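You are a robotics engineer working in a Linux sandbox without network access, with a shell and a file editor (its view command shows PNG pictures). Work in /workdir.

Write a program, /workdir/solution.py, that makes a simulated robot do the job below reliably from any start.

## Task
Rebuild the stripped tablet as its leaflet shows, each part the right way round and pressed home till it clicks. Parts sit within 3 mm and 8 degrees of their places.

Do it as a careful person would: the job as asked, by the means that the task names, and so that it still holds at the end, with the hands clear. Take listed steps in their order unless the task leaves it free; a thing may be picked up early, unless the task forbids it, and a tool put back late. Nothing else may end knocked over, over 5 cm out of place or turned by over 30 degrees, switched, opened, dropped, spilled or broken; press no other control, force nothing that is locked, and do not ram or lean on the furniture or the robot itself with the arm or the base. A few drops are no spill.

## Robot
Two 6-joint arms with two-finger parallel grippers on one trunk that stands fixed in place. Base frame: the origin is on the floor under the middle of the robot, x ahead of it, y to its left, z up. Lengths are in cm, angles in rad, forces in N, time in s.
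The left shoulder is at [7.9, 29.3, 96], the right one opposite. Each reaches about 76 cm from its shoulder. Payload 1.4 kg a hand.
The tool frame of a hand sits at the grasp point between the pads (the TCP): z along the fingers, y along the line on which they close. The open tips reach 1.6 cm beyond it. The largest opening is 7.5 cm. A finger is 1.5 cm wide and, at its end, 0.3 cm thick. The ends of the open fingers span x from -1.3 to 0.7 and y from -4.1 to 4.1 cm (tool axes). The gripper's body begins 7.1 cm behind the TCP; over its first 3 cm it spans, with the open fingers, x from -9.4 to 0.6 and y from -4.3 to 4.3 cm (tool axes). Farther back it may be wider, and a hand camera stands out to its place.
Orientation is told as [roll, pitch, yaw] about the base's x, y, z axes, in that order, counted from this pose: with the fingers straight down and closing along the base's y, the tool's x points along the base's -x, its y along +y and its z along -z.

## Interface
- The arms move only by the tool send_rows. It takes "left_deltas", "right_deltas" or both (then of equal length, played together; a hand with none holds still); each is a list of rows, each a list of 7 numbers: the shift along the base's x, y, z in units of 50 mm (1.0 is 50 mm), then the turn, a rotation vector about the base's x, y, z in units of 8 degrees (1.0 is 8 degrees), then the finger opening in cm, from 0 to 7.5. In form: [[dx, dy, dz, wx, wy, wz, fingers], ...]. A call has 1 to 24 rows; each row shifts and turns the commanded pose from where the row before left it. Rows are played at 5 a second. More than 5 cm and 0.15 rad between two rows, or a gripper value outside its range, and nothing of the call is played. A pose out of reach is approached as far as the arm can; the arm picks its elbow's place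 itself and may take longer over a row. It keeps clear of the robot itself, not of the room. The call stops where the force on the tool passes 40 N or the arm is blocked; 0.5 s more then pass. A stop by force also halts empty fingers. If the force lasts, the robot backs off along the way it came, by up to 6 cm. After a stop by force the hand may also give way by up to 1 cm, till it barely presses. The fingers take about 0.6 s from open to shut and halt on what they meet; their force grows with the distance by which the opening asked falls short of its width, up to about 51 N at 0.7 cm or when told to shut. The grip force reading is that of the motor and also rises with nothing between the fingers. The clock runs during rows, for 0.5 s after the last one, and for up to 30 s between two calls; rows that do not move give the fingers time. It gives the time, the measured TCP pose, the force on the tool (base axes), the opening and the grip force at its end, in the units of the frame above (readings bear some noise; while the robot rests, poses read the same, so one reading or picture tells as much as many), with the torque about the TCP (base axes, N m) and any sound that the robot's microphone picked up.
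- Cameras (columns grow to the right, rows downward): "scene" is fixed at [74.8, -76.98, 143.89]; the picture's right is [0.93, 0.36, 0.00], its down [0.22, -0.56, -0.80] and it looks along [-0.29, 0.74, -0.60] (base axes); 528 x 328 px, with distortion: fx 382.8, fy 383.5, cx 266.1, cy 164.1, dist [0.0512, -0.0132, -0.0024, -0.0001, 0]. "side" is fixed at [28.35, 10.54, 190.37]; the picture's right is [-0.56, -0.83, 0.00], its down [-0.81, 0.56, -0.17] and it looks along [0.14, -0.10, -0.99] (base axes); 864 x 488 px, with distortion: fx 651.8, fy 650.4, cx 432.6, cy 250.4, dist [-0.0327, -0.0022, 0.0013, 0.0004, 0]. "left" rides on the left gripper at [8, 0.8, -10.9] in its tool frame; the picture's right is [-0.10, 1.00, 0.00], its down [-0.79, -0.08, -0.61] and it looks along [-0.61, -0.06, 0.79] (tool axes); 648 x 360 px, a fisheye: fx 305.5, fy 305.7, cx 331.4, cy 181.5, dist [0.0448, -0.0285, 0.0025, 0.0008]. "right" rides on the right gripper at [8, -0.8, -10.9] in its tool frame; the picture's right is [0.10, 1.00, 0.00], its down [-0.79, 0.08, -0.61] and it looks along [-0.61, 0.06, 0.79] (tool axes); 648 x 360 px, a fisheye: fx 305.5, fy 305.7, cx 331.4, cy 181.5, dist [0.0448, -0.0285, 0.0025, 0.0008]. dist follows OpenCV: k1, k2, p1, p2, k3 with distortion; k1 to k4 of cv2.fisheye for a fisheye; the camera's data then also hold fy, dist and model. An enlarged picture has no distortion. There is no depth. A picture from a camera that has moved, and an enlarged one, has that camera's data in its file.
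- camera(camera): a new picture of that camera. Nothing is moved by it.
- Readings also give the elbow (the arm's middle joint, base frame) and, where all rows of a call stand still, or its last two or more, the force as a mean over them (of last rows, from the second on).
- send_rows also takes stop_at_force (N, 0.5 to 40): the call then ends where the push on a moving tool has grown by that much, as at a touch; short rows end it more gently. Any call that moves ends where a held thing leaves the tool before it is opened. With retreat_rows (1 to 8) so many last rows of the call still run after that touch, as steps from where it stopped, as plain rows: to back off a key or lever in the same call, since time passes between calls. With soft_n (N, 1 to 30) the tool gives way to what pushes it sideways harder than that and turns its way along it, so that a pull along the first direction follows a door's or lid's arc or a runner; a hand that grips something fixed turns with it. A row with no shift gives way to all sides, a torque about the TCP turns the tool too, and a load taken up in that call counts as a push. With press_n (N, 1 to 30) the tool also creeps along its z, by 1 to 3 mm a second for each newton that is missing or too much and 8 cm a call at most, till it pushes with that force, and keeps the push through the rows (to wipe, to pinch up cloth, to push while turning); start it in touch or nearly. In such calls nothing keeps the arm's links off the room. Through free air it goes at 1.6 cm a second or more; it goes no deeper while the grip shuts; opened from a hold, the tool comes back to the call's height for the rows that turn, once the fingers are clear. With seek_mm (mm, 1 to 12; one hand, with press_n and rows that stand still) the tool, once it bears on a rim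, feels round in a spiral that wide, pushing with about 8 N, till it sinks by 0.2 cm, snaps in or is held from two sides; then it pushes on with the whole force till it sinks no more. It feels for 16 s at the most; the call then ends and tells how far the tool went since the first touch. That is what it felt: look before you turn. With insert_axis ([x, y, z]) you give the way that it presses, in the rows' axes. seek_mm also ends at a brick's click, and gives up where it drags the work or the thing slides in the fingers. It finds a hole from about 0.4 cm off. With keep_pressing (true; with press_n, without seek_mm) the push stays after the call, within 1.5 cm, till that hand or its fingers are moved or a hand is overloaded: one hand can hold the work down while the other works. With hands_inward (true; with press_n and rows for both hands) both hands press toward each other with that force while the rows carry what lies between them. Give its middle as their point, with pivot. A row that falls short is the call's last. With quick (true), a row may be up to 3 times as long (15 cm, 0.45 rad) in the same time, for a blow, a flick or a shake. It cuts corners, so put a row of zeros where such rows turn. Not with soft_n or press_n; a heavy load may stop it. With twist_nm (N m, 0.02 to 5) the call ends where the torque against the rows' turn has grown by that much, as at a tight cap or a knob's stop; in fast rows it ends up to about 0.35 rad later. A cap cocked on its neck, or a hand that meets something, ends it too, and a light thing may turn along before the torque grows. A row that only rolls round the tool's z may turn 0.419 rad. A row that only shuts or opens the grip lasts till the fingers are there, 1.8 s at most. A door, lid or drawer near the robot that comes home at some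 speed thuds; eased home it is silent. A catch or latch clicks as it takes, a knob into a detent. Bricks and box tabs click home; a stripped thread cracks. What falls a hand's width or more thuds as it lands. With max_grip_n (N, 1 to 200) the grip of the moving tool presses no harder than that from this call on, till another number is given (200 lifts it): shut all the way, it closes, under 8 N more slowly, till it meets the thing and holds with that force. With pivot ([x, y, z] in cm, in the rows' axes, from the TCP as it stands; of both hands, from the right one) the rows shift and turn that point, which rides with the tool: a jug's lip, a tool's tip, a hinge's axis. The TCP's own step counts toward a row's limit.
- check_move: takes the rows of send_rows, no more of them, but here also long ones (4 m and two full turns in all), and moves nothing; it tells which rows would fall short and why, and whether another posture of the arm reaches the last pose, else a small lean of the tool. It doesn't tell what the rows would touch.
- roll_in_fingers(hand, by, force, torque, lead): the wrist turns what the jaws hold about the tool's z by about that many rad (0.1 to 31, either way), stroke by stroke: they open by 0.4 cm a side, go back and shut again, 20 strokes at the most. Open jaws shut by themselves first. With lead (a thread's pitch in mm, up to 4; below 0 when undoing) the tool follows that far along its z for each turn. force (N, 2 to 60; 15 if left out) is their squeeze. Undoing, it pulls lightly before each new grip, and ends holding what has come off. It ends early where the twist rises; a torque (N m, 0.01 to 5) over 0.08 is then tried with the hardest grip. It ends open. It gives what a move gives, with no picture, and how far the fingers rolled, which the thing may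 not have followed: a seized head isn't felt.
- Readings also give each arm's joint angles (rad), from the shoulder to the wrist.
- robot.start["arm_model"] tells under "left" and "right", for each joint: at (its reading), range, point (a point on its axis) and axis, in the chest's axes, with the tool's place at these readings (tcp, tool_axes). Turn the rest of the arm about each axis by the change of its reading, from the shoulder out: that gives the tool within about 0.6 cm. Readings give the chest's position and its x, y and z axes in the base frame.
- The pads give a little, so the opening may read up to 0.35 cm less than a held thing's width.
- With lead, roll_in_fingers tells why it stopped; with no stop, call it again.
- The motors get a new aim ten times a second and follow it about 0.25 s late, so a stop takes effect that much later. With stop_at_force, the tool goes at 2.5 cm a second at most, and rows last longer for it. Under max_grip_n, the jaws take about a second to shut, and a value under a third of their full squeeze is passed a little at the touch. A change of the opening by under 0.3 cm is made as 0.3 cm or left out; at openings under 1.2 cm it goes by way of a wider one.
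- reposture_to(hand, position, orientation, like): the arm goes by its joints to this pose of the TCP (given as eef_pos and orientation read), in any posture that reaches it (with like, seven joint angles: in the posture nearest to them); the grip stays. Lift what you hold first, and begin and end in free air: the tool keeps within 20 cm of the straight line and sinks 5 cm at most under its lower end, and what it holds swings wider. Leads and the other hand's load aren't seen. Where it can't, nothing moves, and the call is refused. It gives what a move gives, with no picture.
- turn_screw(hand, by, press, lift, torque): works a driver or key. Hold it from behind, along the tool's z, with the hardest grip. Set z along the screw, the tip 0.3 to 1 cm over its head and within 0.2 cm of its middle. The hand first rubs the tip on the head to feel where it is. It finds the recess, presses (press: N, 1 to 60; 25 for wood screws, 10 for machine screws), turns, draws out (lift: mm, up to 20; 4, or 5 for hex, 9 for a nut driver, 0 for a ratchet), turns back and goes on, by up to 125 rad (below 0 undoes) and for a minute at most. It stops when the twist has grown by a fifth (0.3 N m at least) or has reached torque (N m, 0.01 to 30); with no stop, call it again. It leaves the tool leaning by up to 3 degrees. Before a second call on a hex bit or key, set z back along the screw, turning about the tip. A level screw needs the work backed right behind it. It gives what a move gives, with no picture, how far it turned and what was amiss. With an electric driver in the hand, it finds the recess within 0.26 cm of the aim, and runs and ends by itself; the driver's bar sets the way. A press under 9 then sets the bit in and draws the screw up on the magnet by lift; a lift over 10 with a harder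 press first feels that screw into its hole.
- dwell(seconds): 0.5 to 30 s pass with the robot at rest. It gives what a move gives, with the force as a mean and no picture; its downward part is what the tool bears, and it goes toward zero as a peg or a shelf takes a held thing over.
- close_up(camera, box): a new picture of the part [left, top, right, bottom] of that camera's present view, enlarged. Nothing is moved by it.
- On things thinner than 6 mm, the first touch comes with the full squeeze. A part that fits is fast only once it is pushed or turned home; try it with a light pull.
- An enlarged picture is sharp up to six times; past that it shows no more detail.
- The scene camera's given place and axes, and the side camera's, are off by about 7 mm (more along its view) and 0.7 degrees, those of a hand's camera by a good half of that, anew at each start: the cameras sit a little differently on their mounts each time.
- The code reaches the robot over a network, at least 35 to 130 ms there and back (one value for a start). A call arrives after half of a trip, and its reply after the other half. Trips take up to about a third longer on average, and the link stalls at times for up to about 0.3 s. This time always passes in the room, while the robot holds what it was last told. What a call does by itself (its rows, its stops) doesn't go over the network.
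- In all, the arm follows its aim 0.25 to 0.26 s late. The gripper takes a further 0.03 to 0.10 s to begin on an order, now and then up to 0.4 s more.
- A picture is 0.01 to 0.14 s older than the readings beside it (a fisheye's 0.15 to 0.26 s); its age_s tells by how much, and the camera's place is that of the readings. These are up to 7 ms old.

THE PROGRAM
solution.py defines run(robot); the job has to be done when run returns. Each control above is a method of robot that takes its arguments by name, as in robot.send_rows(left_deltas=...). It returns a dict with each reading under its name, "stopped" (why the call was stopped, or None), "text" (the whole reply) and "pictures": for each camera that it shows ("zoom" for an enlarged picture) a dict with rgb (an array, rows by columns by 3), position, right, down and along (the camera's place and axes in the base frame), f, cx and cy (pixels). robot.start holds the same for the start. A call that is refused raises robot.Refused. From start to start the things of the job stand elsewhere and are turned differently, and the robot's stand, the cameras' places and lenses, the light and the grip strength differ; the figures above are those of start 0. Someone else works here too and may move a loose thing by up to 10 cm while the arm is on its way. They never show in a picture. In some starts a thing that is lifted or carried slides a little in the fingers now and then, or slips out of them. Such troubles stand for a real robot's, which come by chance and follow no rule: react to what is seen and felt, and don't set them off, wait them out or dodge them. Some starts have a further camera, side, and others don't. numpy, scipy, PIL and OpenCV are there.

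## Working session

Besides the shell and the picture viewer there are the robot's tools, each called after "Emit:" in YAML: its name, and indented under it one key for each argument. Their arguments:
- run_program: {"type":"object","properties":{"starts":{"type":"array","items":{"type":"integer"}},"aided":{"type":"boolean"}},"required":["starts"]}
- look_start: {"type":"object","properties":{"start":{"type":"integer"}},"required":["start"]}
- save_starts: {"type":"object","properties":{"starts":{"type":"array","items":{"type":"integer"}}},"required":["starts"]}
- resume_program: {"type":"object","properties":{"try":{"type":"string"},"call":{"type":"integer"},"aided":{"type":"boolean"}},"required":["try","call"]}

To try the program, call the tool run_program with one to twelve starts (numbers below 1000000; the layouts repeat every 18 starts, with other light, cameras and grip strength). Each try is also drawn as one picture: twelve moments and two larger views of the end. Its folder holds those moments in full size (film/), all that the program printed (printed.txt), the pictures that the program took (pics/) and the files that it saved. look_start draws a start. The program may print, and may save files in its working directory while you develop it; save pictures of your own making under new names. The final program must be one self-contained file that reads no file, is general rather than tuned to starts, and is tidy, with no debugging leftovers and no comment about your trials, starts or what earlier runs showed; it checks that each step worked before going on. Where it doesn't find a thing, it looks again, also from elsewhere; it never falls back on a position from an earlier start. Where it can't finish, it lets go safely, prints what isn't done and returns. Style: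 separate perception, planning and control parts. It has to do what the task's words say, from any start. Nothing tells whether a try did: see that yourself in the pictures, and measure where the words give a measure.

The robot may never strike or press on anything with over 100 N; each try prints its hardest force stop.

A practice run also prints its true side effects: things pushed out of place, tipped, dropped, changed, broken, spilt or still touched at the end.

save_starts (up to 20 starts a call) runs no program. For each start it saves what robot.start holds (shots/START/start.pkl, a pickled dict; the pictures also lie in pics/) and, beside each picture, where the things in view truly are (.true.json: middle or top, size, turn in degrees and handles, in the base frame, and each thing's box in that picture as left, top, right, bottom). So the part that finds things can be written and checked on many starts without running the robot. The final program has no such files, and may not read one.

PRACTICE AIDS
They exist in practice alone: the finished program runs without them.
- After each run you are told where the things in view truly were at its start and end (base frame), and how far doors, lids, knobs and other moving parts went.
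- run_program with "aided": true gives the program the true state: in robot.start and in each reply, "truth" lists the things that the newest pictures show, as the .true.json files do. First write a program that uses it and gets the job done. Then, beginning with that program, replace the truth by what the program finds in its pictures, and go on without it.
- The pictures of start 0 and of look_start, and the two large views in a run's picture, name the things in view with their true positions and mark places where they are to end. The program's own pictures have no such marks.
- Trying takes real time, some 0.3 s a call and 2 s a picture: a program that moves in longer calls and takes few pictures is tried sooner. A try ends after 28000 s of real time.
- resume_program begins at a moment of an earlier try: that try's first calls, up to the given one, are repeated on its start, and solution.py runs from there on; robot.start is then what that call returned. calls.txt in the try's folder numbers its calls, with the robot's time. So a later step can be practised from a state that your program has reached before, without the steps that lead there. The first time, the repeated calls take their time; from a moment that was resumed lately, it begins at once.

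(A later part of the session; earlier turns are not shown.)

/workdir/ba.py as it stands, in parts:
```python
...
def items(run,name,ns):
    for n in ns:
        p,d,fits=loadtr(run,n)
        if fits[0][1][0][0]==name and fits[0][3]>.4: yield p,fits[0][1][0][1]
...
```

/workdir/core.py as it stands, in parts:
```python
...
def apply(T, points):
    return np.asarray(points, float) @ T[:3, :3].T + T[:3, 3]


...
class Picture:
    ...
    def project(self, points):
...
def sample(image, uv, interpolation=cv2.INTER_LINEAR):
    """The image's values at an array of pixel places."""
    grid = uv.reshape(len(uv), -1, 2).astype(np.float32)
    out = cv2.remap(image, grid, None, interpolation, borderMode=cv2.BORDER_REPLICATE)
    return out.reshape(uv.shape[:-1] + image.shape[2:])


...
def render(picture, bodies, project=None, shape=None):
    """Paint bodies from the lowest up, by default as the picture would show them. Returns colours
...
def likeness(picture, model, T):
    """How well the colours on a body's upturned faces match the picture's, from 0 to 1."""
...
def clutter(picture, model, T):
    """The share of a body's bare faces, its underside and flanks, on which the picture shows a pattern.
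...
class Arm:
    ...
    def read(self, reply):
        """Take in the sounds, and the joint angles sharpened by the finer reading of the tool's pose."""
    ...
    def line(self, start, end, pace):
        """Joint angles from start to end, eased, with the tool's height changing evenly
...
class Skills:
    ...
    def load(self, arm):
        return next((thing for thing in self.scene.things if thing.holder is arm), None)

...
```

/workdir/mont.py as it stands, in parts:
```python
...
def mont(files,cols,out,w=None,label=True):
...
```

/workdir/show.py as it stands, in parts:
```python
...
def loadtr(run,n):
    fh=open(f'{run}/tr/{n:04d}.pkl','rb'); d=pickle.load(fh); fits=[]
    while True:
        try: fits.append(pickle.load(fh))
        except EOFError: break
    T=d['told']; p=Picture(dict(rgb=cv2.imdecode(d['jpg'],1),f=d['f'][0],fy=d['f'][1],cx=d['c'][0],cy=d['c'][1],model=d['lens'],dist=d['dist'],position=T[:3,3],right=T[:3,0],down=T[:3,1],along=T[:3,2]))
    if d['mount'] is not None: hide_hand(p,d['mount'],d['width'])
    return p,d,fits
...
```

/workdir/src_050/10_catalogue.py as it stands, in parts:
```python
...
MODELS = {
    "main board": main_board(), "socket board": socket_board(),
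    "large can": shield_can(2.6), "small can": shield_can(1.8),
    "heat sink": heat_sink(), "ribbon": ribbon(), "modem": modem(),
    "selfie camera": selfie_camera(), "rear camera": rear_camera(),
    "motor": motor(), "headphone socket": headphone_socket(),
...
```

View /workdir/v/a.png

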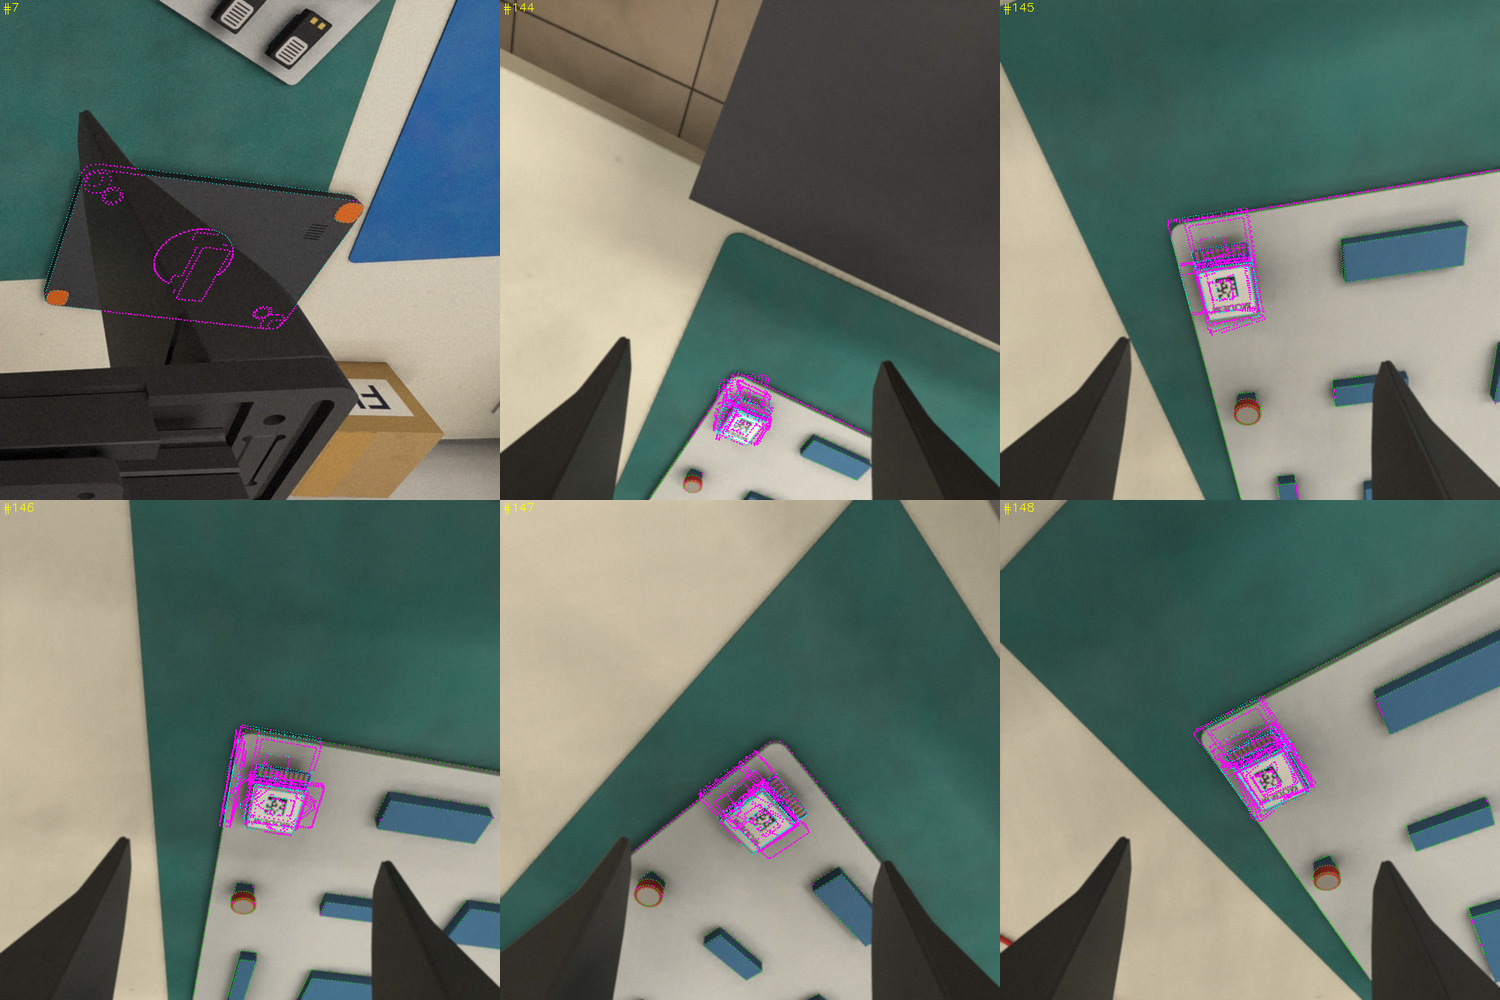

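```bash
cd /workdir; grep -n "#13[1-9] \|#14[0-8] " runs/050_start171/log.txt | grep hunt | cut -c1-100 | head -40; grep -n "def modem" -A14 src/10_catalogue.py; cat > t73.py <<'E'
from show import *
np.set_printoptions(precision=2,suppress=True)
for n in (127,128,130,131,145,146,148,149,150):
    p,d,fits=loadtr('runs/050_start171',n)
    f=max([x for x in fits if 'modem' in x[0]],key=lambda x:x[3],default=None)
    if not f: continue
    T=f[1][0][1]; model=MODELS['modem']
    print(n,f[0],'%.2f'%f[3],'like %.2f clutter %.2f'%(likeness(p,model,T),clutter(p,model,T)))
    colours, faces = render(p, [(model, T)]); faces[p.hidden]=-1
    for colour in sorted({b.colour for b in model.blocks if b.z1 > b.z0 or not b.shiny}):
        for side in (0,1):
            where = np.isin(faces, [2 * k + side for k, b in enumerate(model.blocks) if b.colour == colour])
            if where.sum()>=12: print('    ',colour,side,where.sum(),np.median(p.rgb[where],0),colours[where][0])
E
python t73.py; python show.py 050_start171 cp 127 131 146 148
```

```text
449: 450  621.3         #131 hunt modem q=0.42 0.51 124
450: 450  621.3         #131 hunt modem q=0.31 0.39 111
451: 450  621.3         #131 hunt modem q=0.44 0.78 231
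452: 450  621.3         #131 hunt modem q=0.43 0.76 216
456: 456  639.5         #132 hunt modem q=0.49 0.67 175
457: 456  639.5         #132 hunt modem q=0.49 0.67 178
458: 456  639.5         #132 hunt modem q=0.33 0.52 141
459: 456  639.5         #132 hunt modem q=0.22 0.33 86
460: 456  639.5         #132 hunt modem q=0.24 0.36 101
461: 456  639.5         #132 hunt modem q=0.42 0.69 84
462: 456  639.5         #132 hunt modem q=0.41 0.69 84
463: 456  639.5         #132 hunt modem q=0.49 0.64 170
466: 459  654.7         #133 hunt modem q=0.55 0.68 184
467: 459  654.7         #133 hunt modem q=0.55 0.68 190
468: 459  654.7         #133 hunt modem q=0.28 0.44 134
469: 459  654.7         #133 hunt modem q=0.30 0.47 144
470: 459  654.7         #133 hunt modem q=0.21 0.34 104
471: 459  654.7         #133 hunt modem q=0.20 0.30 88
472: 459  654.7         #133 hunt modem q=0.42 0.52 152
473: 459  654.7         #133 hunt modem q=0.39 0.49 129
475: 462  666.0         #134 hunt modem q=0.47 0.66 177
476: 462  666.0         #134 hunt modem q=0.22 0.30 84
477: 462  666.0         #134 hunt modem q=0.48 0.66 188
478: 462  666.0         #134 hunt modem q=0.20 0.31 83
479: 462  666.0         #134 hunt modem q=0.20 0.33 97
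482: 465  684.3         #135 hunt modem q=0.54 0.67 185
483: 465  684.3         #135 hunt modem q=0.53 0.66 185
484: 465  684.3         #135 hunt modem q=0.29 0.45 136
485: 465  684.3         #135 hunt modem q=0.30 0.47 141
486: 465  684.3         #135 hunt modem q=0.20 0.32 101
487: 465  684.3         #135 hunt modem q=0.35 0.47 134
488: 465  684.3         #135 hunt modem q=0.24 0.49 124
491: 468  696.6         #136 hunt modem q=0.47 0.62 150
492: 468  696.6         #136 hunt modem q=0.47 0.62 150
493: 468  696.6         #136 hunt modem q=0.23 0.37 96
494: 468  696.6         #136 hunt modem q=0.22 0.36 91
495: 468  696.6         #136 hunt modem q=0.30 0.63 85
496: 468  696.6         #136 hunt modem q=0.29 0.62 81
497: 468  696.6         #136 hunt modem q=0.41 0.58 67
498: 468  696.6         #136 hunt modem q=0.46 0.66 73
138:def modem():
139-    return Model([box(0, 0, 2.2, 3.0, 0, 0.15, (45, 78, 135), 0.1),
140-                  box(0, 0.3, 2.1, 2.3, 0.15, 0.38, (145, 145, 145), 0.08, True),
141-                  mark(0, 0.29, 1.9, 2.0, 0.41, WHITE), mark(0.02, 0.02, 0.8, 0.88, 0.41, (85, 85, 85))])
142-
143-
144-def selfie_camera():
145-    return Model([box(0, 0, 1.1, 1.6, 0, 0.52, PURPLE, 0.1), mark(0, 0.2, 0.34, 0.34, 0.54, WHITE, 1.0),
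146-                  mark(0, -0.58, 0.92, 0.36, 0.54, (175, 100, 65))])
147-
148-
149-def rear_camera():
150-    return Model([box(0, 0, 1.4, 1.9, 0, 0.7, BLACK, 0.1), mark(0, -0.72, 1.22, 0.36, 0.7, (185, 110, 68))])
151-
152-
127 measure modem 0.85 like 0.23 clutter 0.00
     (45, 78, 135) 0 1698 [139. 120. 112.] [ 44.96  77.92 134.87]
     (45, 78, 135) 1 562 [29. 44. 60.] [24.79 42.98 74.38]
     (85, 85, 85) 0 798 [164. 157. 146.] [84.92 84.92 84.92]
     (145, 145, 145) 0 1094 [202. 193. 180.] [144.86 144.86 144.86]
     (145, 145, 145) 1 668 [83. 88. 78.] [79.89 79.89 79.89]
     (215, 212, 208) 0 3342 [227. 218. 201.] [214.79 211.79 207.8 ]
128 measure modem 0.84 like 0.17 clutter 0.00
     (45, 78, 135) 0 1562 [113.  93.  79.] [ 44.95  77.91 134.85]
     (45, 78, 135) 1 790 [24. 38. 54.] [24.8  42.99 74.4 ]
     (85, 85, 85) 0 745 [122. 116. 106.] [84.91 84.91 84.91]
     (145, 145, 145) 0 1030 [156. 148. 137.] [144.84 144.84 144.84]
     (145, 145, 145) 1 948 [77. 78. 67.] [79.91 79.91 79.91]
     (215, 212, 208) 0 3109 [164. 156. 144.] [214.76 211.77 207.77]
130 measure modem 0.83 like 0.16 clutter 0.00
     (45, 78, 135) 0 1496 [96. 81. 65.] [ 44.94  77.9  134.82]
     (45, 78, 135) 1 749 [20. 33. 47.] [24.81 43.   74.43]
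     (85, 85, 85) 0 715 [109. 103.  94.] [84.89 84.89 84.89]
     (145, 145, 145) 0 996 [139. 132. 122.] [144.81 144.81 144.81]
     (145, 145, 145) 1 904 [68. 70. 60.] [79.94 79.94 79.94]
     (215, 212, 208) 0 2971 [142. 136. 125.] [214.72 211.72 207.73]
131 hunt modem q=0.44 0.78 like 0.15 clutter 0.00
     (45, 78, 135) 0 1416 [111.  89.  73.] [ 44.95  77.91 134.84]
     (45, 78, 135) 1 852 [24.  37.5 53. ] [24.8  42.99 74.41]
     (85, 85, 85) 0 699 [112. 107.  97.] [84.9 84.9 84.9]
     (145, 145, 145) 0 968 [148. 140. 129.] [144.83 144.83 144.83]
     (145, 145, 145) 1 1038 [77. 78. 66.] [79.92 79.92 79.92]
     (215, 212, 208) 0 2910 [152. 145. 133.] [214.75 211.76 207.76]
145 hunt modem q=0.54 0.67 like 0.48 clutter 0.00
     (45, 78, 135) 0 1778 [70.5 74.  91. ] [ 44.94  77.9  134.83]
     (45, 78, 135) 1 175 [76. 81. 90.] [24.81 43.   74.42]
     (85, 85, 85) 0 780 [148. 140. 129.] [84.89 84.89 84.89]
     (145, 145, 145) 0 1052 [126.  120.  110.5] [144.81 144.81 144.81]
     (145, 145, 145) 1 249 [35. 51. 75.] [79.94 79.94 79.94]
     (215, 212, 208) 0 3168 [204. 195. 178.] [214.72 211.73 207.73]
146 hunt modem q=0.57 0.74 like 0.40 clutter 0.00
     (45, 78, 135) 0 1445 [77. 76. 86.] [ 44.95  77.91 134.85]
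     (45, 78, 135) 1 255 [44. 56. 70.] [24.8  42.99 74.4 ]
     (85, 85, 85) 0 626 [149. 143. 132.] [84.9 84.9 84.9]
     (145, 145, 145) 0 837 [142. 136. 123.] [144.84 144.84 144.84]
     (145, 145, 145) 1 362 [33. 50. 70.] [79.91 79.91 79.91]
     (215, 212, 208) 0 2518 [206. 197. 181.] [214.76 211.76 207.77]
148 hunt modem q=0.66 0.83 like 0.46 clutter 0.00
     (45, 78, 135) 0 1677 [68. 71. 85.] [ 44.94  77.9  134.82]
     (45, 78, 135) 1 311 [70. 74. 83.] [24.81 43.   74.43]
     (85, 85, 85) 0 724 [141.5 135.  124. ] [84.89 84.89 84.89]
     (145, 145, 145) 0 964 [128. 122. 109.] [144.81 144.81 144.81]
     (145, 145, 145) 1 416 [37. 51. 73.] [79.94 79.94 79.94]
     (215, 212, 208) 0 2948 [196. 187. 171.] [214.72 211.72 207.73]
149 measure modem 0.87 like 0.24 clutter 0.00
     (45, 78, 135) 0 1681 [143. 124. 117.] [ 44.94  77.9  134.82]
     (45, 78, 135) 1 579 [32. 48. 64.] [24.81 43.   74.43]
     (85, 85, 85) 0 798 [173.  166.  152.5] [84.89 84.89 84.89]
     (145, 145, 145) 0 1103 [214. 204. 191.] [144.81 144.81 144.81]
     (145, 145, 145) 1 682 [87. 93. 82.] [79.94 79.94 79.94]
     (215, 212, 208) 0 3366 [238. 228. 211.] [214.72 211.72 207.73]
150 measure modem 0.85 like 0.17 clutter 0.00
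     (45, 78, 135) 0 1580 [117.  98.  82.] [ 44.95  77.91 134.85]
     (45, 78, 135) 1 751 [25. 40. 56.] [24.8  42.99 74.4 ]
     (85, 85, 85) 0 762 [126. 120. 110.] [84.91 84.91 84.91]
     (145, 145, 145) 0 1034 [162. 154. 143.] [144.84 144.84 144.84]
     (145, 145, 145) 1 900 [78. 80. 69.] [79.91 79.91 79.91]
     (215, 212, 208) 0 3166 [170. 162. 149.] [214.76 211.77 207.77]
```

View /workdir/v/a.png

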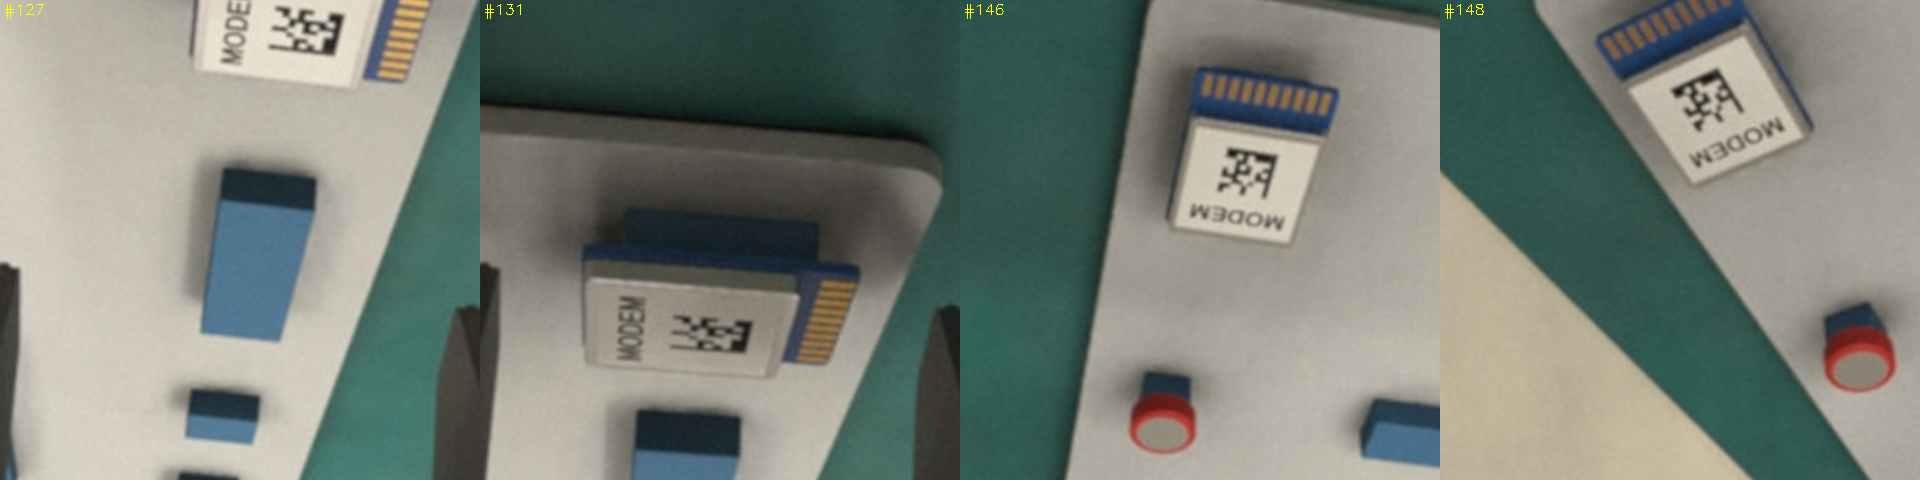

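```bash
cd /workdir; sed -n 1,182p src/10_catalogue.py | sed -n '1,70p;95,182p'; cat > t74.py <<'E'
from show import *
import glob,re,random,sys,collections
random.seed(1)
res=collections.defaultdict(list)
runs=sorted(glob.glob('runs/050*/log.txt')+glob.glob('runs/04[12]*/log.txt'))
for f in runs[int(sys.argv[1])::2]:
    by=collections.defaultdict(set)
    for n,k,s in re.findall(r'#(\d+) measure ([a-z ]+) ([\d.]+)',open(f).read()):
        if float(s)>0.7: by[k].add(int(n))
    for k,ns in by.items():
        for n in random.sample(sorted(ns),min(8,len(ns))):
            p,d,fits=loadtr(f[:-8],n)
            x=max([x for x in fits if x[0]=='measure '+k],key=lambda x:x[3])
            res[k].append((likeness(p,MODELS[k],x[1][0][1]),f[5:-8],n,x[3]))
pickle.dump(dict(res),open('t74_%s.pkl'%sys.argv[1],'wb'))
E
(python t74.py 0 & python t74.py 1; wait); cat > t75.py <<'E'
import pickle,numpy as np
a,b=(pickle.load(open('t74_%d.pkl'%k,'rb')) for k in (0,1))
for k in a:
    r=sorted(a[k]+b[k]); v=np.array([x[0] for x in r])
    print('%-17s n %d'%(k,len(v)),np.percentile(v,[0,2,10,50]).round(2),[(x[1],x[2]) for x in r[:3]])
E
python t75.py
```

```text
# ============================================================================
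# Catalogue
# ============================================================================
# A model is a pile of upright prisms in painting order; a print is a prism of
# no height. Its frame lies at the middle of its underside, turned as in the
# leaflet: x to the right, y towards the main board's end, z up.

Block = namedtuple("Block", "outline foot z0 z1 colour shiny")

BLACK, DARK, SILVER, WHITE = (35, 35, 37), (66, 66, 70), (190, 190, 190), (215, 212, 208)
GOLD, ORANGE, RED, YELLOW = (200, 170, 75), (195, 100, 35), (180, 50, 48), (195, 170, 55)
GREEN, BLUE, PURPLE, COPPER = (55, 125, 72), (55, 92, 150), (118, 68, 145), (190, 108, 55)
GREY, WALL, MAT, BENCH = (165, 165, 165), (46, 46, 48), (52, 98, 94), (195, 190, 170)

WALL_TOP = 0.125        # height of the guide walls round a seat


def rounded(x, y, w, h, r=0.0):
    """Anticlockwise outline of a rectangle with rounded corners."""
    if r == 0:
        return np.array([(x + w / 2, y + h / 2), (x - w / 2, y + h / 2),
                         (x - w / 2, y - h / 2), (x + w / 2, y - h / 2)])
    rx, ry = min(r, w / 2), min(r, h / 2)
    count = 3 if r < 0.2 else 5 if r < 1.5 else 10
    points = []
    for k, (sx, sy) in enumerate(((1, 1), (-1, 1), (-1, -1), (1, -1))):
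        for a in np.linspace(k, k + 1, count) * np.pi / 2:
            points.append((x + sx * (w / 2 - rx) + rx * np.cos(a),
                           y + sy * (h / 2 - ry) + ry * np.sin(a)))
    points = np.array(points)
    return points[np.linalg.norm(points - np.roll(points, 1, 0), axis=1) > 1e-6]


def box(x, y, w, h, z0, z1, colour, r=0.0, shiny=False):
    outline = rounded(x, y, w, h, r)
    return Block(outline, outline, z0, z1, colour, shiny)


def mark(x, y, w, h, z, colour, r=0.0, shiny=False):
    return box(x, y, w, h, z, z, colour, r, shiny)


def fence(x, y, w, h, z0, z1, bevel, colour):
    """The bevelled guide walls round a seat; long sides have only their ends walled."""
    walls, outer = [], 0.095 + bevel
    for side, (length, across, order) in itertools.product((-1, 1), ((w, h, 1), (h, w, -1))):
        for at, run in [(0, length)] if length < 2.4 else [(length / 2 - 0.3, 0.6), (0.3 - length / 2, 0.6)]:
            top, foot = (rounded(*np.add((x, y), (at, side * (across / 2 + outer - thick / 2))[::order]),
                                 *(run, thick)[::order]) for thick in (0.055, 0.055 + bevel))
            walls.append(Block(top, foot, z0, z1, colour, False))
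    return walls


class Model:
    """Blocks, with points along their edges for fitting, and a skin and a relief for keeping clear."""

    CELL = 0.05

    def __init__(self, blocks, level=0.0):
        self.blocks = blocks
        self.level = level      # it is painted over whatever lies lower than this above its underside
        rows = []
        for index, b in enumerate(blocks):
            for lower, (outline, z) in enumerate([(b.outline, b.z1), (b.foot, b.z0)][:1 + (b.z1 > b.z0)]):
                for start, end in zip(outline, np.roll(outline, -1, 0)):
                    length = np.linalg.norm(end - start)
                    count = max(1, int(length / 0.1))
                    at = start + np.outer((np.arange(count) + 0.5) / count, end - start)
                    rest = (z, *(end - start) / length, 0, index, lower)
    def cells(self, points):
        return np.round((points[:, :2] - self.low[:2]) / self.CELL).astype(int) + 2

    def height(self, points):
        """The top surface's height over each point; far below where there is none."""
        column, row = np.clip(self.cells(points), 0, np.array(self.relief.shape[::-1]) - 1).T
        return self.relief[row, column]


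def main_board():
    top = 0.28
    return Model([box(0, 0, 9.2, 4.0, 0, 0.23, (50, 103, 62), 0.2),
                  mark(0, 0, 5.8, 3.8, top, (38, 92, 52)),
                  mark(-1.39, 0.53, 1.63, 1.22, top, BLACK), mark(1.8, 0.57, 1.05, 1.15, top, BLACK),
                  mark(0, -1.25, 1.3, 0.55, top, GOLD),
                  *fence(-1.4, 0.6, 2.6, 2.2, top, 0.33, 0.04, SILVER),
                  *fence(1.8, 0.6, 1.8, 2.2, top, 0.33, 0.04, SILVER)])


def socket_board():
    return Model([box(0, 0, 4.4, 1.6, 0, 0.21, BLUE, 0.1), mark(0, 0.43, 1.02, 0.47, 0.22, GOLD),
                  box(0, -0.43, 0.85, 0.66, 0.21, 0.5, SILVER, 0.05, True)])


def shield_can(w):
    holes = [mark(i * w * 0.228, j * 0.5, w * 0.092, 0.2, 0.29, (55, 55, 60), 1.0)
             for i in (-1, 0, 1) for j in (-1, 0, 1)]
    return Model([box(0, 0, w - 0.02, 2.17, 0, 0.25, SILVER, 0.08, True), *holes])


def heat_sink():
    outer_fins = [box(0, side * 1.01, 5.54, 0.17, 0.14, 0.3, COPPER) for side in (-1, 1)]
    return Model([box(0, 0, 5.6, 2.2, 0, 0.14, COPPER, 0.08), *outer_fins])


def ribbon():
    top = 0.34
    corners = np.array([(0, 4.3), (-0.42, 3.45), (0.42, 3.45)])
    arrow = Block(corners, corners, top, top, WHITE, False)
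    return Model([box(0, -5.0, 1.4, 0.7, 0, top, BLACK), box(0, 5.0, 1.4, 0.7, 0, top, DARK, 0, True),
                  box(0, 0, 1.2, 9.3, top - 0.03, top, (180, 100, 32)), arrow])


def modem():
    return Model([box(0, 0, 2.2, 3.0, 0, 0.15, (45, 78, 135), 0.1),
                  box(0, 0.3, 2.1, 2.3, 0.15, 0.38, (145, 145, 145), 0.08, True),
                  mark(0, 0.29, 1.9, 2.0, 0.41, WHITE), mark(0.02, 0.02, 0.8, 0.88, 0.41, (85, 85, 85))])


def selfie_camera():
    return Model([box(0, 0, 1.1, 1.6, 0, 0.52, PURPLE, 0.1), mark(0, 0.2, 0.34, 0.34, 0.54, WHITE, 1.0),
                  mark(0, -0.58, 0.92, 0.36, 0.54, (175, 100, 65))])


def rear_camera():
    return Model([box(0, 0, 1.4, 1.9, 0, 0.7, BLACK, 0.1), mark(0, -0.72, 1.22, 0.36, 0.7, (185, 110, 68))])


def motor():
    return Model([box(0, 0, 1.3, 1.3, 0, 0.46, RED, 0.65), mark(0, 0, 1.0, 1.0, 0.47, SILVER, 0.5, True)])


def headphone_socket():
    return Model([box(0, 0, 1.6, 1.0, 0, 0.57, GREEN, 0.1), mark(0.48, 0, 0.42, 0.82, 0.59, GOLD, 0, True)])


def antenna():
    top, copper = 0.54, (175, 135, 65)
    trace = [(-1.15, 0.03, 0.11, 0.6), (-0.86, 0.27, 0.68, 0.11), (-0.56, 0, 0.11, 0.64),
             (-0.29, -0.27, 0.64, 0.11), (-0.02, 0, 0.11, 0.64), (0.26, 0.27, 0.66, 0.11)]
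    return Model([box(0, 0, 2.8, 1.0, 0, top, (205, 200, 190), 0.1, True), mark(0.98, 0, 0.52, 0.52, top, RED, 0.26),
                  *[mark(*t, top, copper) for t in trace]])


def speaker():
    top = 0.73
    slots = [mark(0, 0.19 + 0.232 * k, 1.1, 0.11, top, BLACK) for k in range(6)]
    return Model([box(0, 0, 2.0, 3.6, 0, 0.7, (45, 45, 45), 0.15), mark(0, 0.75, 1.55, 1.65, top, SILVER, 0.3),
                  *slots, mark(-0.36, -1.39, 0.37, 0.36, top, GOLD), mark(0.36, -1.39, 0.37, 0.36, top, GOLD)])


def battery():
    top = 0.64
    return Model([box(0, 0, 5.6, 8.4, 0, top, (185, 183, 182), 0.15, True),
                  mark(0, 3.94, 5.42, 0.33, top, YELLOW), mark(0, -3.94, 5.42, 0.33, top, YELLOW),
                  mark(0, 3.95, 1.6, 0.5, top, RED), mark(1.52, 2.62, 1.31, 1.31, top, (115, 113, 112))])


battery           n 288 [0.44 0.56 0.65 0.77] [('042_start138', 374), ('050_start164', 30), ('050_start164', 31)]
main board        n 288 [0.54 0.64 0.73 0.83] [('041_start130', 26), ('041_start130', 25), ('041_start130', 27)]
socket board      n 288 [0.2  0.23 0.38 0.67] [('050_start156', 82), ('050_start156', 80), ('050_start156', 79)]
large can         n 288 [0.62 0.64 0.7  0.83] [('041_start122', 66), ('050_start162', 105), ('050_start162', 104)]
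small can         n 288 [0.54 0.58 0.63 0.76] [('042_start141', 111), ('042_start137', 109), ('042_start137', 112)]
heat sink         n 288 [0.29 0.64 0.76 0.89] [('041_start120', 93), ('041_start120', 95), ('050_start162', 148)]
ribbon            n 288 [0.55 0.59 0.66 0.74] [('042_start141', 147), ('041_start128', 155), ('042_start138', 153)]
modem             n 282 [0.15 0.26 0.42 0.6 ] [('050_start171', 152), ('050_start171', 130), ('050_start171', 128)]
selfie camera     n 288 [0.18 0.23 0.34 0.63] [('042_start142', 147), ('042_start142', 143), ('041_start120', 175)]
rear camera       n 288 [0.33 0.41 0.63 0.82] [('050_start160', 172), ('050_start160', 171), ('041_start122', 172)]
motor             n 288 [0.07 0.09 0.29 0.64] [('042_start141', 223), ('050_start182', 332), ('042_start133', 177)]
headphone socket  n 288 [0.2  0.32 0.42 0.83] [('042_start142', 184), ('042_start142', 189), ('041_start131', 188)]
antenna           n 288 [0.17 0.23 0.35 0.66] [('042_start137', 256), ('042_start137', 259), ('050_start182', 381)]
speaker           n 288 [0.5  0.56 0.66 0.75] [('041_start128', 331), ('041_start128', 334), ('041_start128', 329)]
cover             n 280 [0.61 0.64 0.69 0.88] [('050_start161', 381), ('042_start140', 388), ('042_start137', 384)]
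```

```bash
cd /workdir; cat > t76.py <<'E'
from show import *
np.set_printoptions(precision=0,suppress=True)
a,b=(pickle.load(open('t74_%d.pkl'%k,'rb')) for k in (0,1))
ims=[]
for k in ('motor','antenna','selfie camera','socket board','headphone socket'):
    r=sorted(a[k]+b[k]); seen=[]
    for l,run,n,s in r:
        if run in seen: continue
        seen.append(run)
        p,d,fits=loadtr('runs/'+run,n); x=max([x for x in fits if x[0]=='measure '+k],key=lambda x:x[3]); T=x[1][0][1]; model=MODELS[k]
        print(k,run,n,'like %.2f score %.2f'%(l,s))
        colours, faces = render(p, [(model, T)]); faces[p.hidden]=-1
        for colour in sorted({b.colour for b in model.blocks if b.z1 > b.z0 or not b.shiny}):
            for side in (0,1):
                where = np.isin(faces, [2 * j + side for j, b in enumerate(model.blocks) if b.colour == colour])
                if where.sum()>=12: print('    ',colour,side,where.sum(),np.median(p.rgb[where],0),colours[where][0])
        u,v=p.project(T[None,:3,3])[0].astype(int); im=np.pad(p.rgb.astype(np.uint8),((100,100),(100,100),(0,0)))[v:v+200,u:u+200]
        ims.append(cv2.resize(im,None,fx=1.9,fy=1.9,interpolation=cv2.INTER_CUBIC))
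        if len(seen)==(4 if k=='motor' else 2): break
mont(ims,4,'v/a.png',None)
E
python t76.py
```

```text
motor 042_start141 223 like 0.07 score 0.85
     (180, 50, 48) 0 495 [46. 21. 19.] [180.  50.  48.]
     (180, 50, 48) 1 595 [59. 16. 14.] [99. 28. 26.]
motor 050_start182 332 like 0.08 score 0.72
     (180, 50, 48) 0 420 [71. 39. 37.] [180.  50.  48.]
     (180, 50, 48) 1 818 [61. 15. 13.] [99. 28. 26.]
motor 042_start133 177 like 0.08 score 0.78
     (180, 50, 48) 0 332 [59. 32. 27.] [180.  50.  48.]
     (180, 50, 48) 1 600 [59. 18. 14.] [99. 28. 26.]
motor 041_start123 252 like 0.09 score 0.88
     (180, 50, 48) 0 450 [52. 22. 23.] [180.  50.  48.]
     (180, 50, 48) 1 551 [59. 18. 17.] [99. 28. 26.]
antenna 042_start137 256 like 0.17 score 0.89
     (175, 135, 65) 0 349 [55. 45. 33.] [174. 134.  65.]
     (180, 50, 48) 0 134 [45. 19. 14.] [179.  50.  48.]
     (205, 200, 190) 0 1214 [64. 61. 53.] [204. 199. 189.]
     (205, 200, 190) 1 2771 [49. 47. 39.] [114. 111. 105.]
antenna 050_start182 381 like 0.18 score 0.83
     (175, 135, 65) 0 502 [56. 50. 37.] [175. 135.  65.]
     (180, 50, 48) 0 254 [49. 24. 23.] [180.  50.  48.]
     (205, 200, 190) 0 2010 [71. 73. 66.] [205. 200. 190.]
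     (205, 200, 190) 1 2887 [62. 62. 46.] [113. 110. 105.]
selfie camera 042_start142 147 like 0.18 score 0.80
     (118, 68, 145) 0 2013 [37. 22. 44.] [118.  68. 145.]
     (118, 68, 145) 1 743 [41. 25. 49.] [65. 37. 80.]
     (175, 100, 65) 0 330 [55. 26.  8.] [175. 100.  65.]
     (215, 212, 208) 0 185 [37. 33. 33.] [215. 212. 208.]
selfie camera 041_start120 175 like 0.22 score 0.94
     (118, 68, 145) 0 1622 [36. 23. 46.] [118.  68. 145.]
     (118, 68, 145) 1 662 [34. 21. 42.] [65. 37. 80.]
     (175, 100, 65) 0 332 [37. 20. 13.] [175. 100.  65.]
     (215, 212, 208) 0 158 [56. 54. 55.] [215. 212. 208.]
socket board 050_start156 82 like 0.20 score 0.92
     (55, 92, 150) 0 4131 [71. 69. 77.] [ 55.  92. 150.]
     (55, 92, 150) 1 1677 [12. 33. 56.] [30. 51. 83.]
     (190, 190, 190) 0 521 [144. 134. 125.] [190. 190. 190.]
     (190, 190, 190) 1 526 [43. 57. 55.] [105. 105. 105.]
     (200, 170, 75) 0 109 [143. 121.  86.] [200. 170.  75.]
socket board 042_start138 54 like 0.22 score 0.91
     (55, 92, 150) 0 3210 [54. 58. 63.] [ 55.  92. 149.]
     (55, 92, 150) 1 1438 [21. 31. 46.] [31. 51. 83.]
     (190, 190, 190) 0 411 [108. 110. 105.] [189. 189. 189.]
     (190, 190, 190) 1 467 [75. 77. 74.] [105. 105. 105.]
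     (200, 170, 75) 0 34 [101.  91.  67.] [199. 169.  75.]
headphone socket 042_start142 184 like 0.20 score 0.87
     (55, 125, 72) 0 1182 [17. 28. 16.] [ 55. 125.  72.]
     (55, 125, 72) 1 743 [19. 49. 23.] [30. 69. 40.]
headphone socket 041_start131 188 like 0.28 score 0.81
     (55, 125, 72) 0 798 [64. 76. 59.] [ 55. 125.  72.]
     (55, 125, 72) 1 903 [15. 27. 16.] [30. 69. 40.]
```

View /workdir/v/a.png

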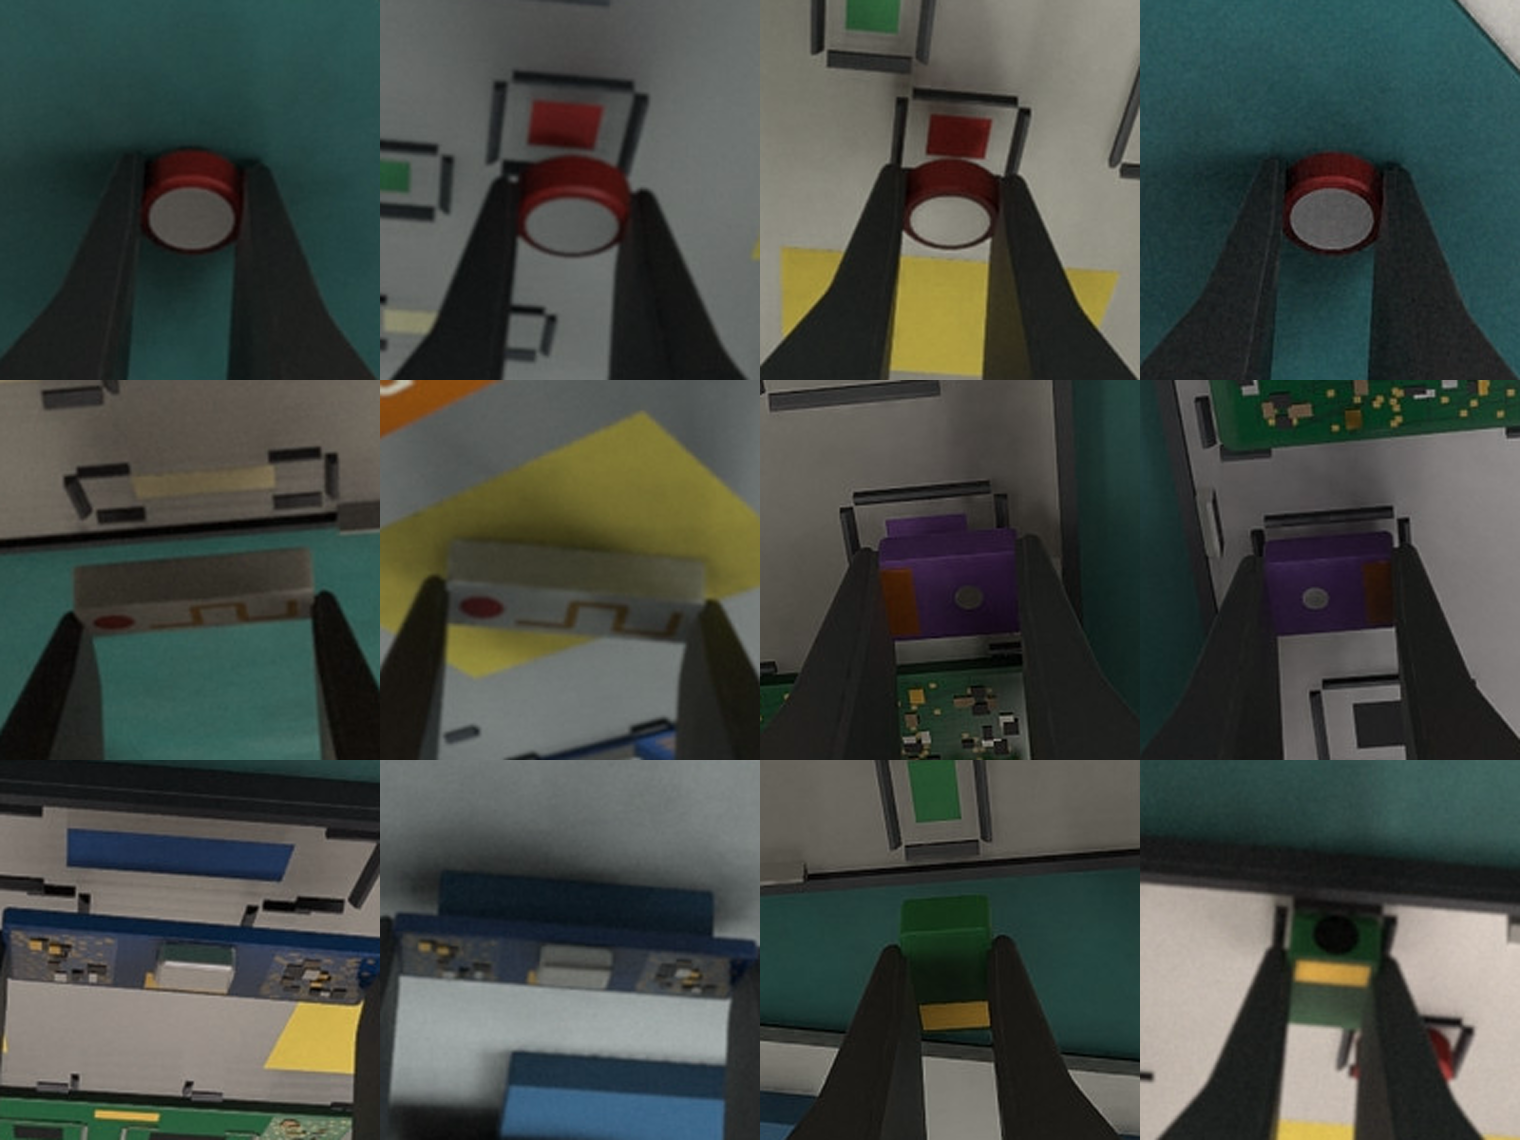

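```bash
cd /workdir; cat > t77.py <<'E'
from show import *
ims=[]
for run,n in (('050_start171',146),('050_start171',148),('050_start171',127),('050_start171',149)):
    p,d,fits=loadtr('runs/'+run,n); T=max([x for x in fits if 'modem' in x[0]],key=lambda x:x[3])[1][0][1]
    x,y=np.arange(-1.4,1.4,0.008),np.arange(1.8,-1.8,-0.008)
    P=np.stack(np.broadcast_arrays(x[None],y[:,None],0.15),-1); uv=p.project(apply(T,P)).astype(np.float32)
    im=cv2.remap(p.rgb.astype(np.uint8),uv[...,0],uv[...,1],cv2.INTER_CUBIC)
    for yy in (-1.5,-1.4,-1.0,-0.85): cv2.line(im,(0,int((1.8-yy)/0.008)),(30,int((1.8-yy)/0.008)),(255,0,0))
    for xx in (-1.1,-1,1,1.1): cv2.line(im,(int((xx+1.4)/0.008),430),(int((xx+1.4)/0.008),450),(255,0,0))
    r=im[int((1.8+1.05)/0.008):int((1.8+1.35)/0.008),60:290].reshape(-1,3); print(r.mean(0),np.median(r,0), np.median(im[60:90,90:260].reshape(-1,3),0))
    ims.append(im)
mont(ims,4,'v/a.png',None)
E
python t77.py
```

```text
[102.86839013  90.2226792   82.09341951] [102.  90.  82.] [166. 159. 148.]
[86.24759107 78.26956522 78.51280846] [87. 79. 80.] [172. 164. 150.]
[167.05840188 140.18084606 106.78707403] [168. 139. 108.] [223. 213. 197.]
[172.01656874 144.71245593 112.54876616] [174. 144. 113.] [234. 224. 207.]
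```

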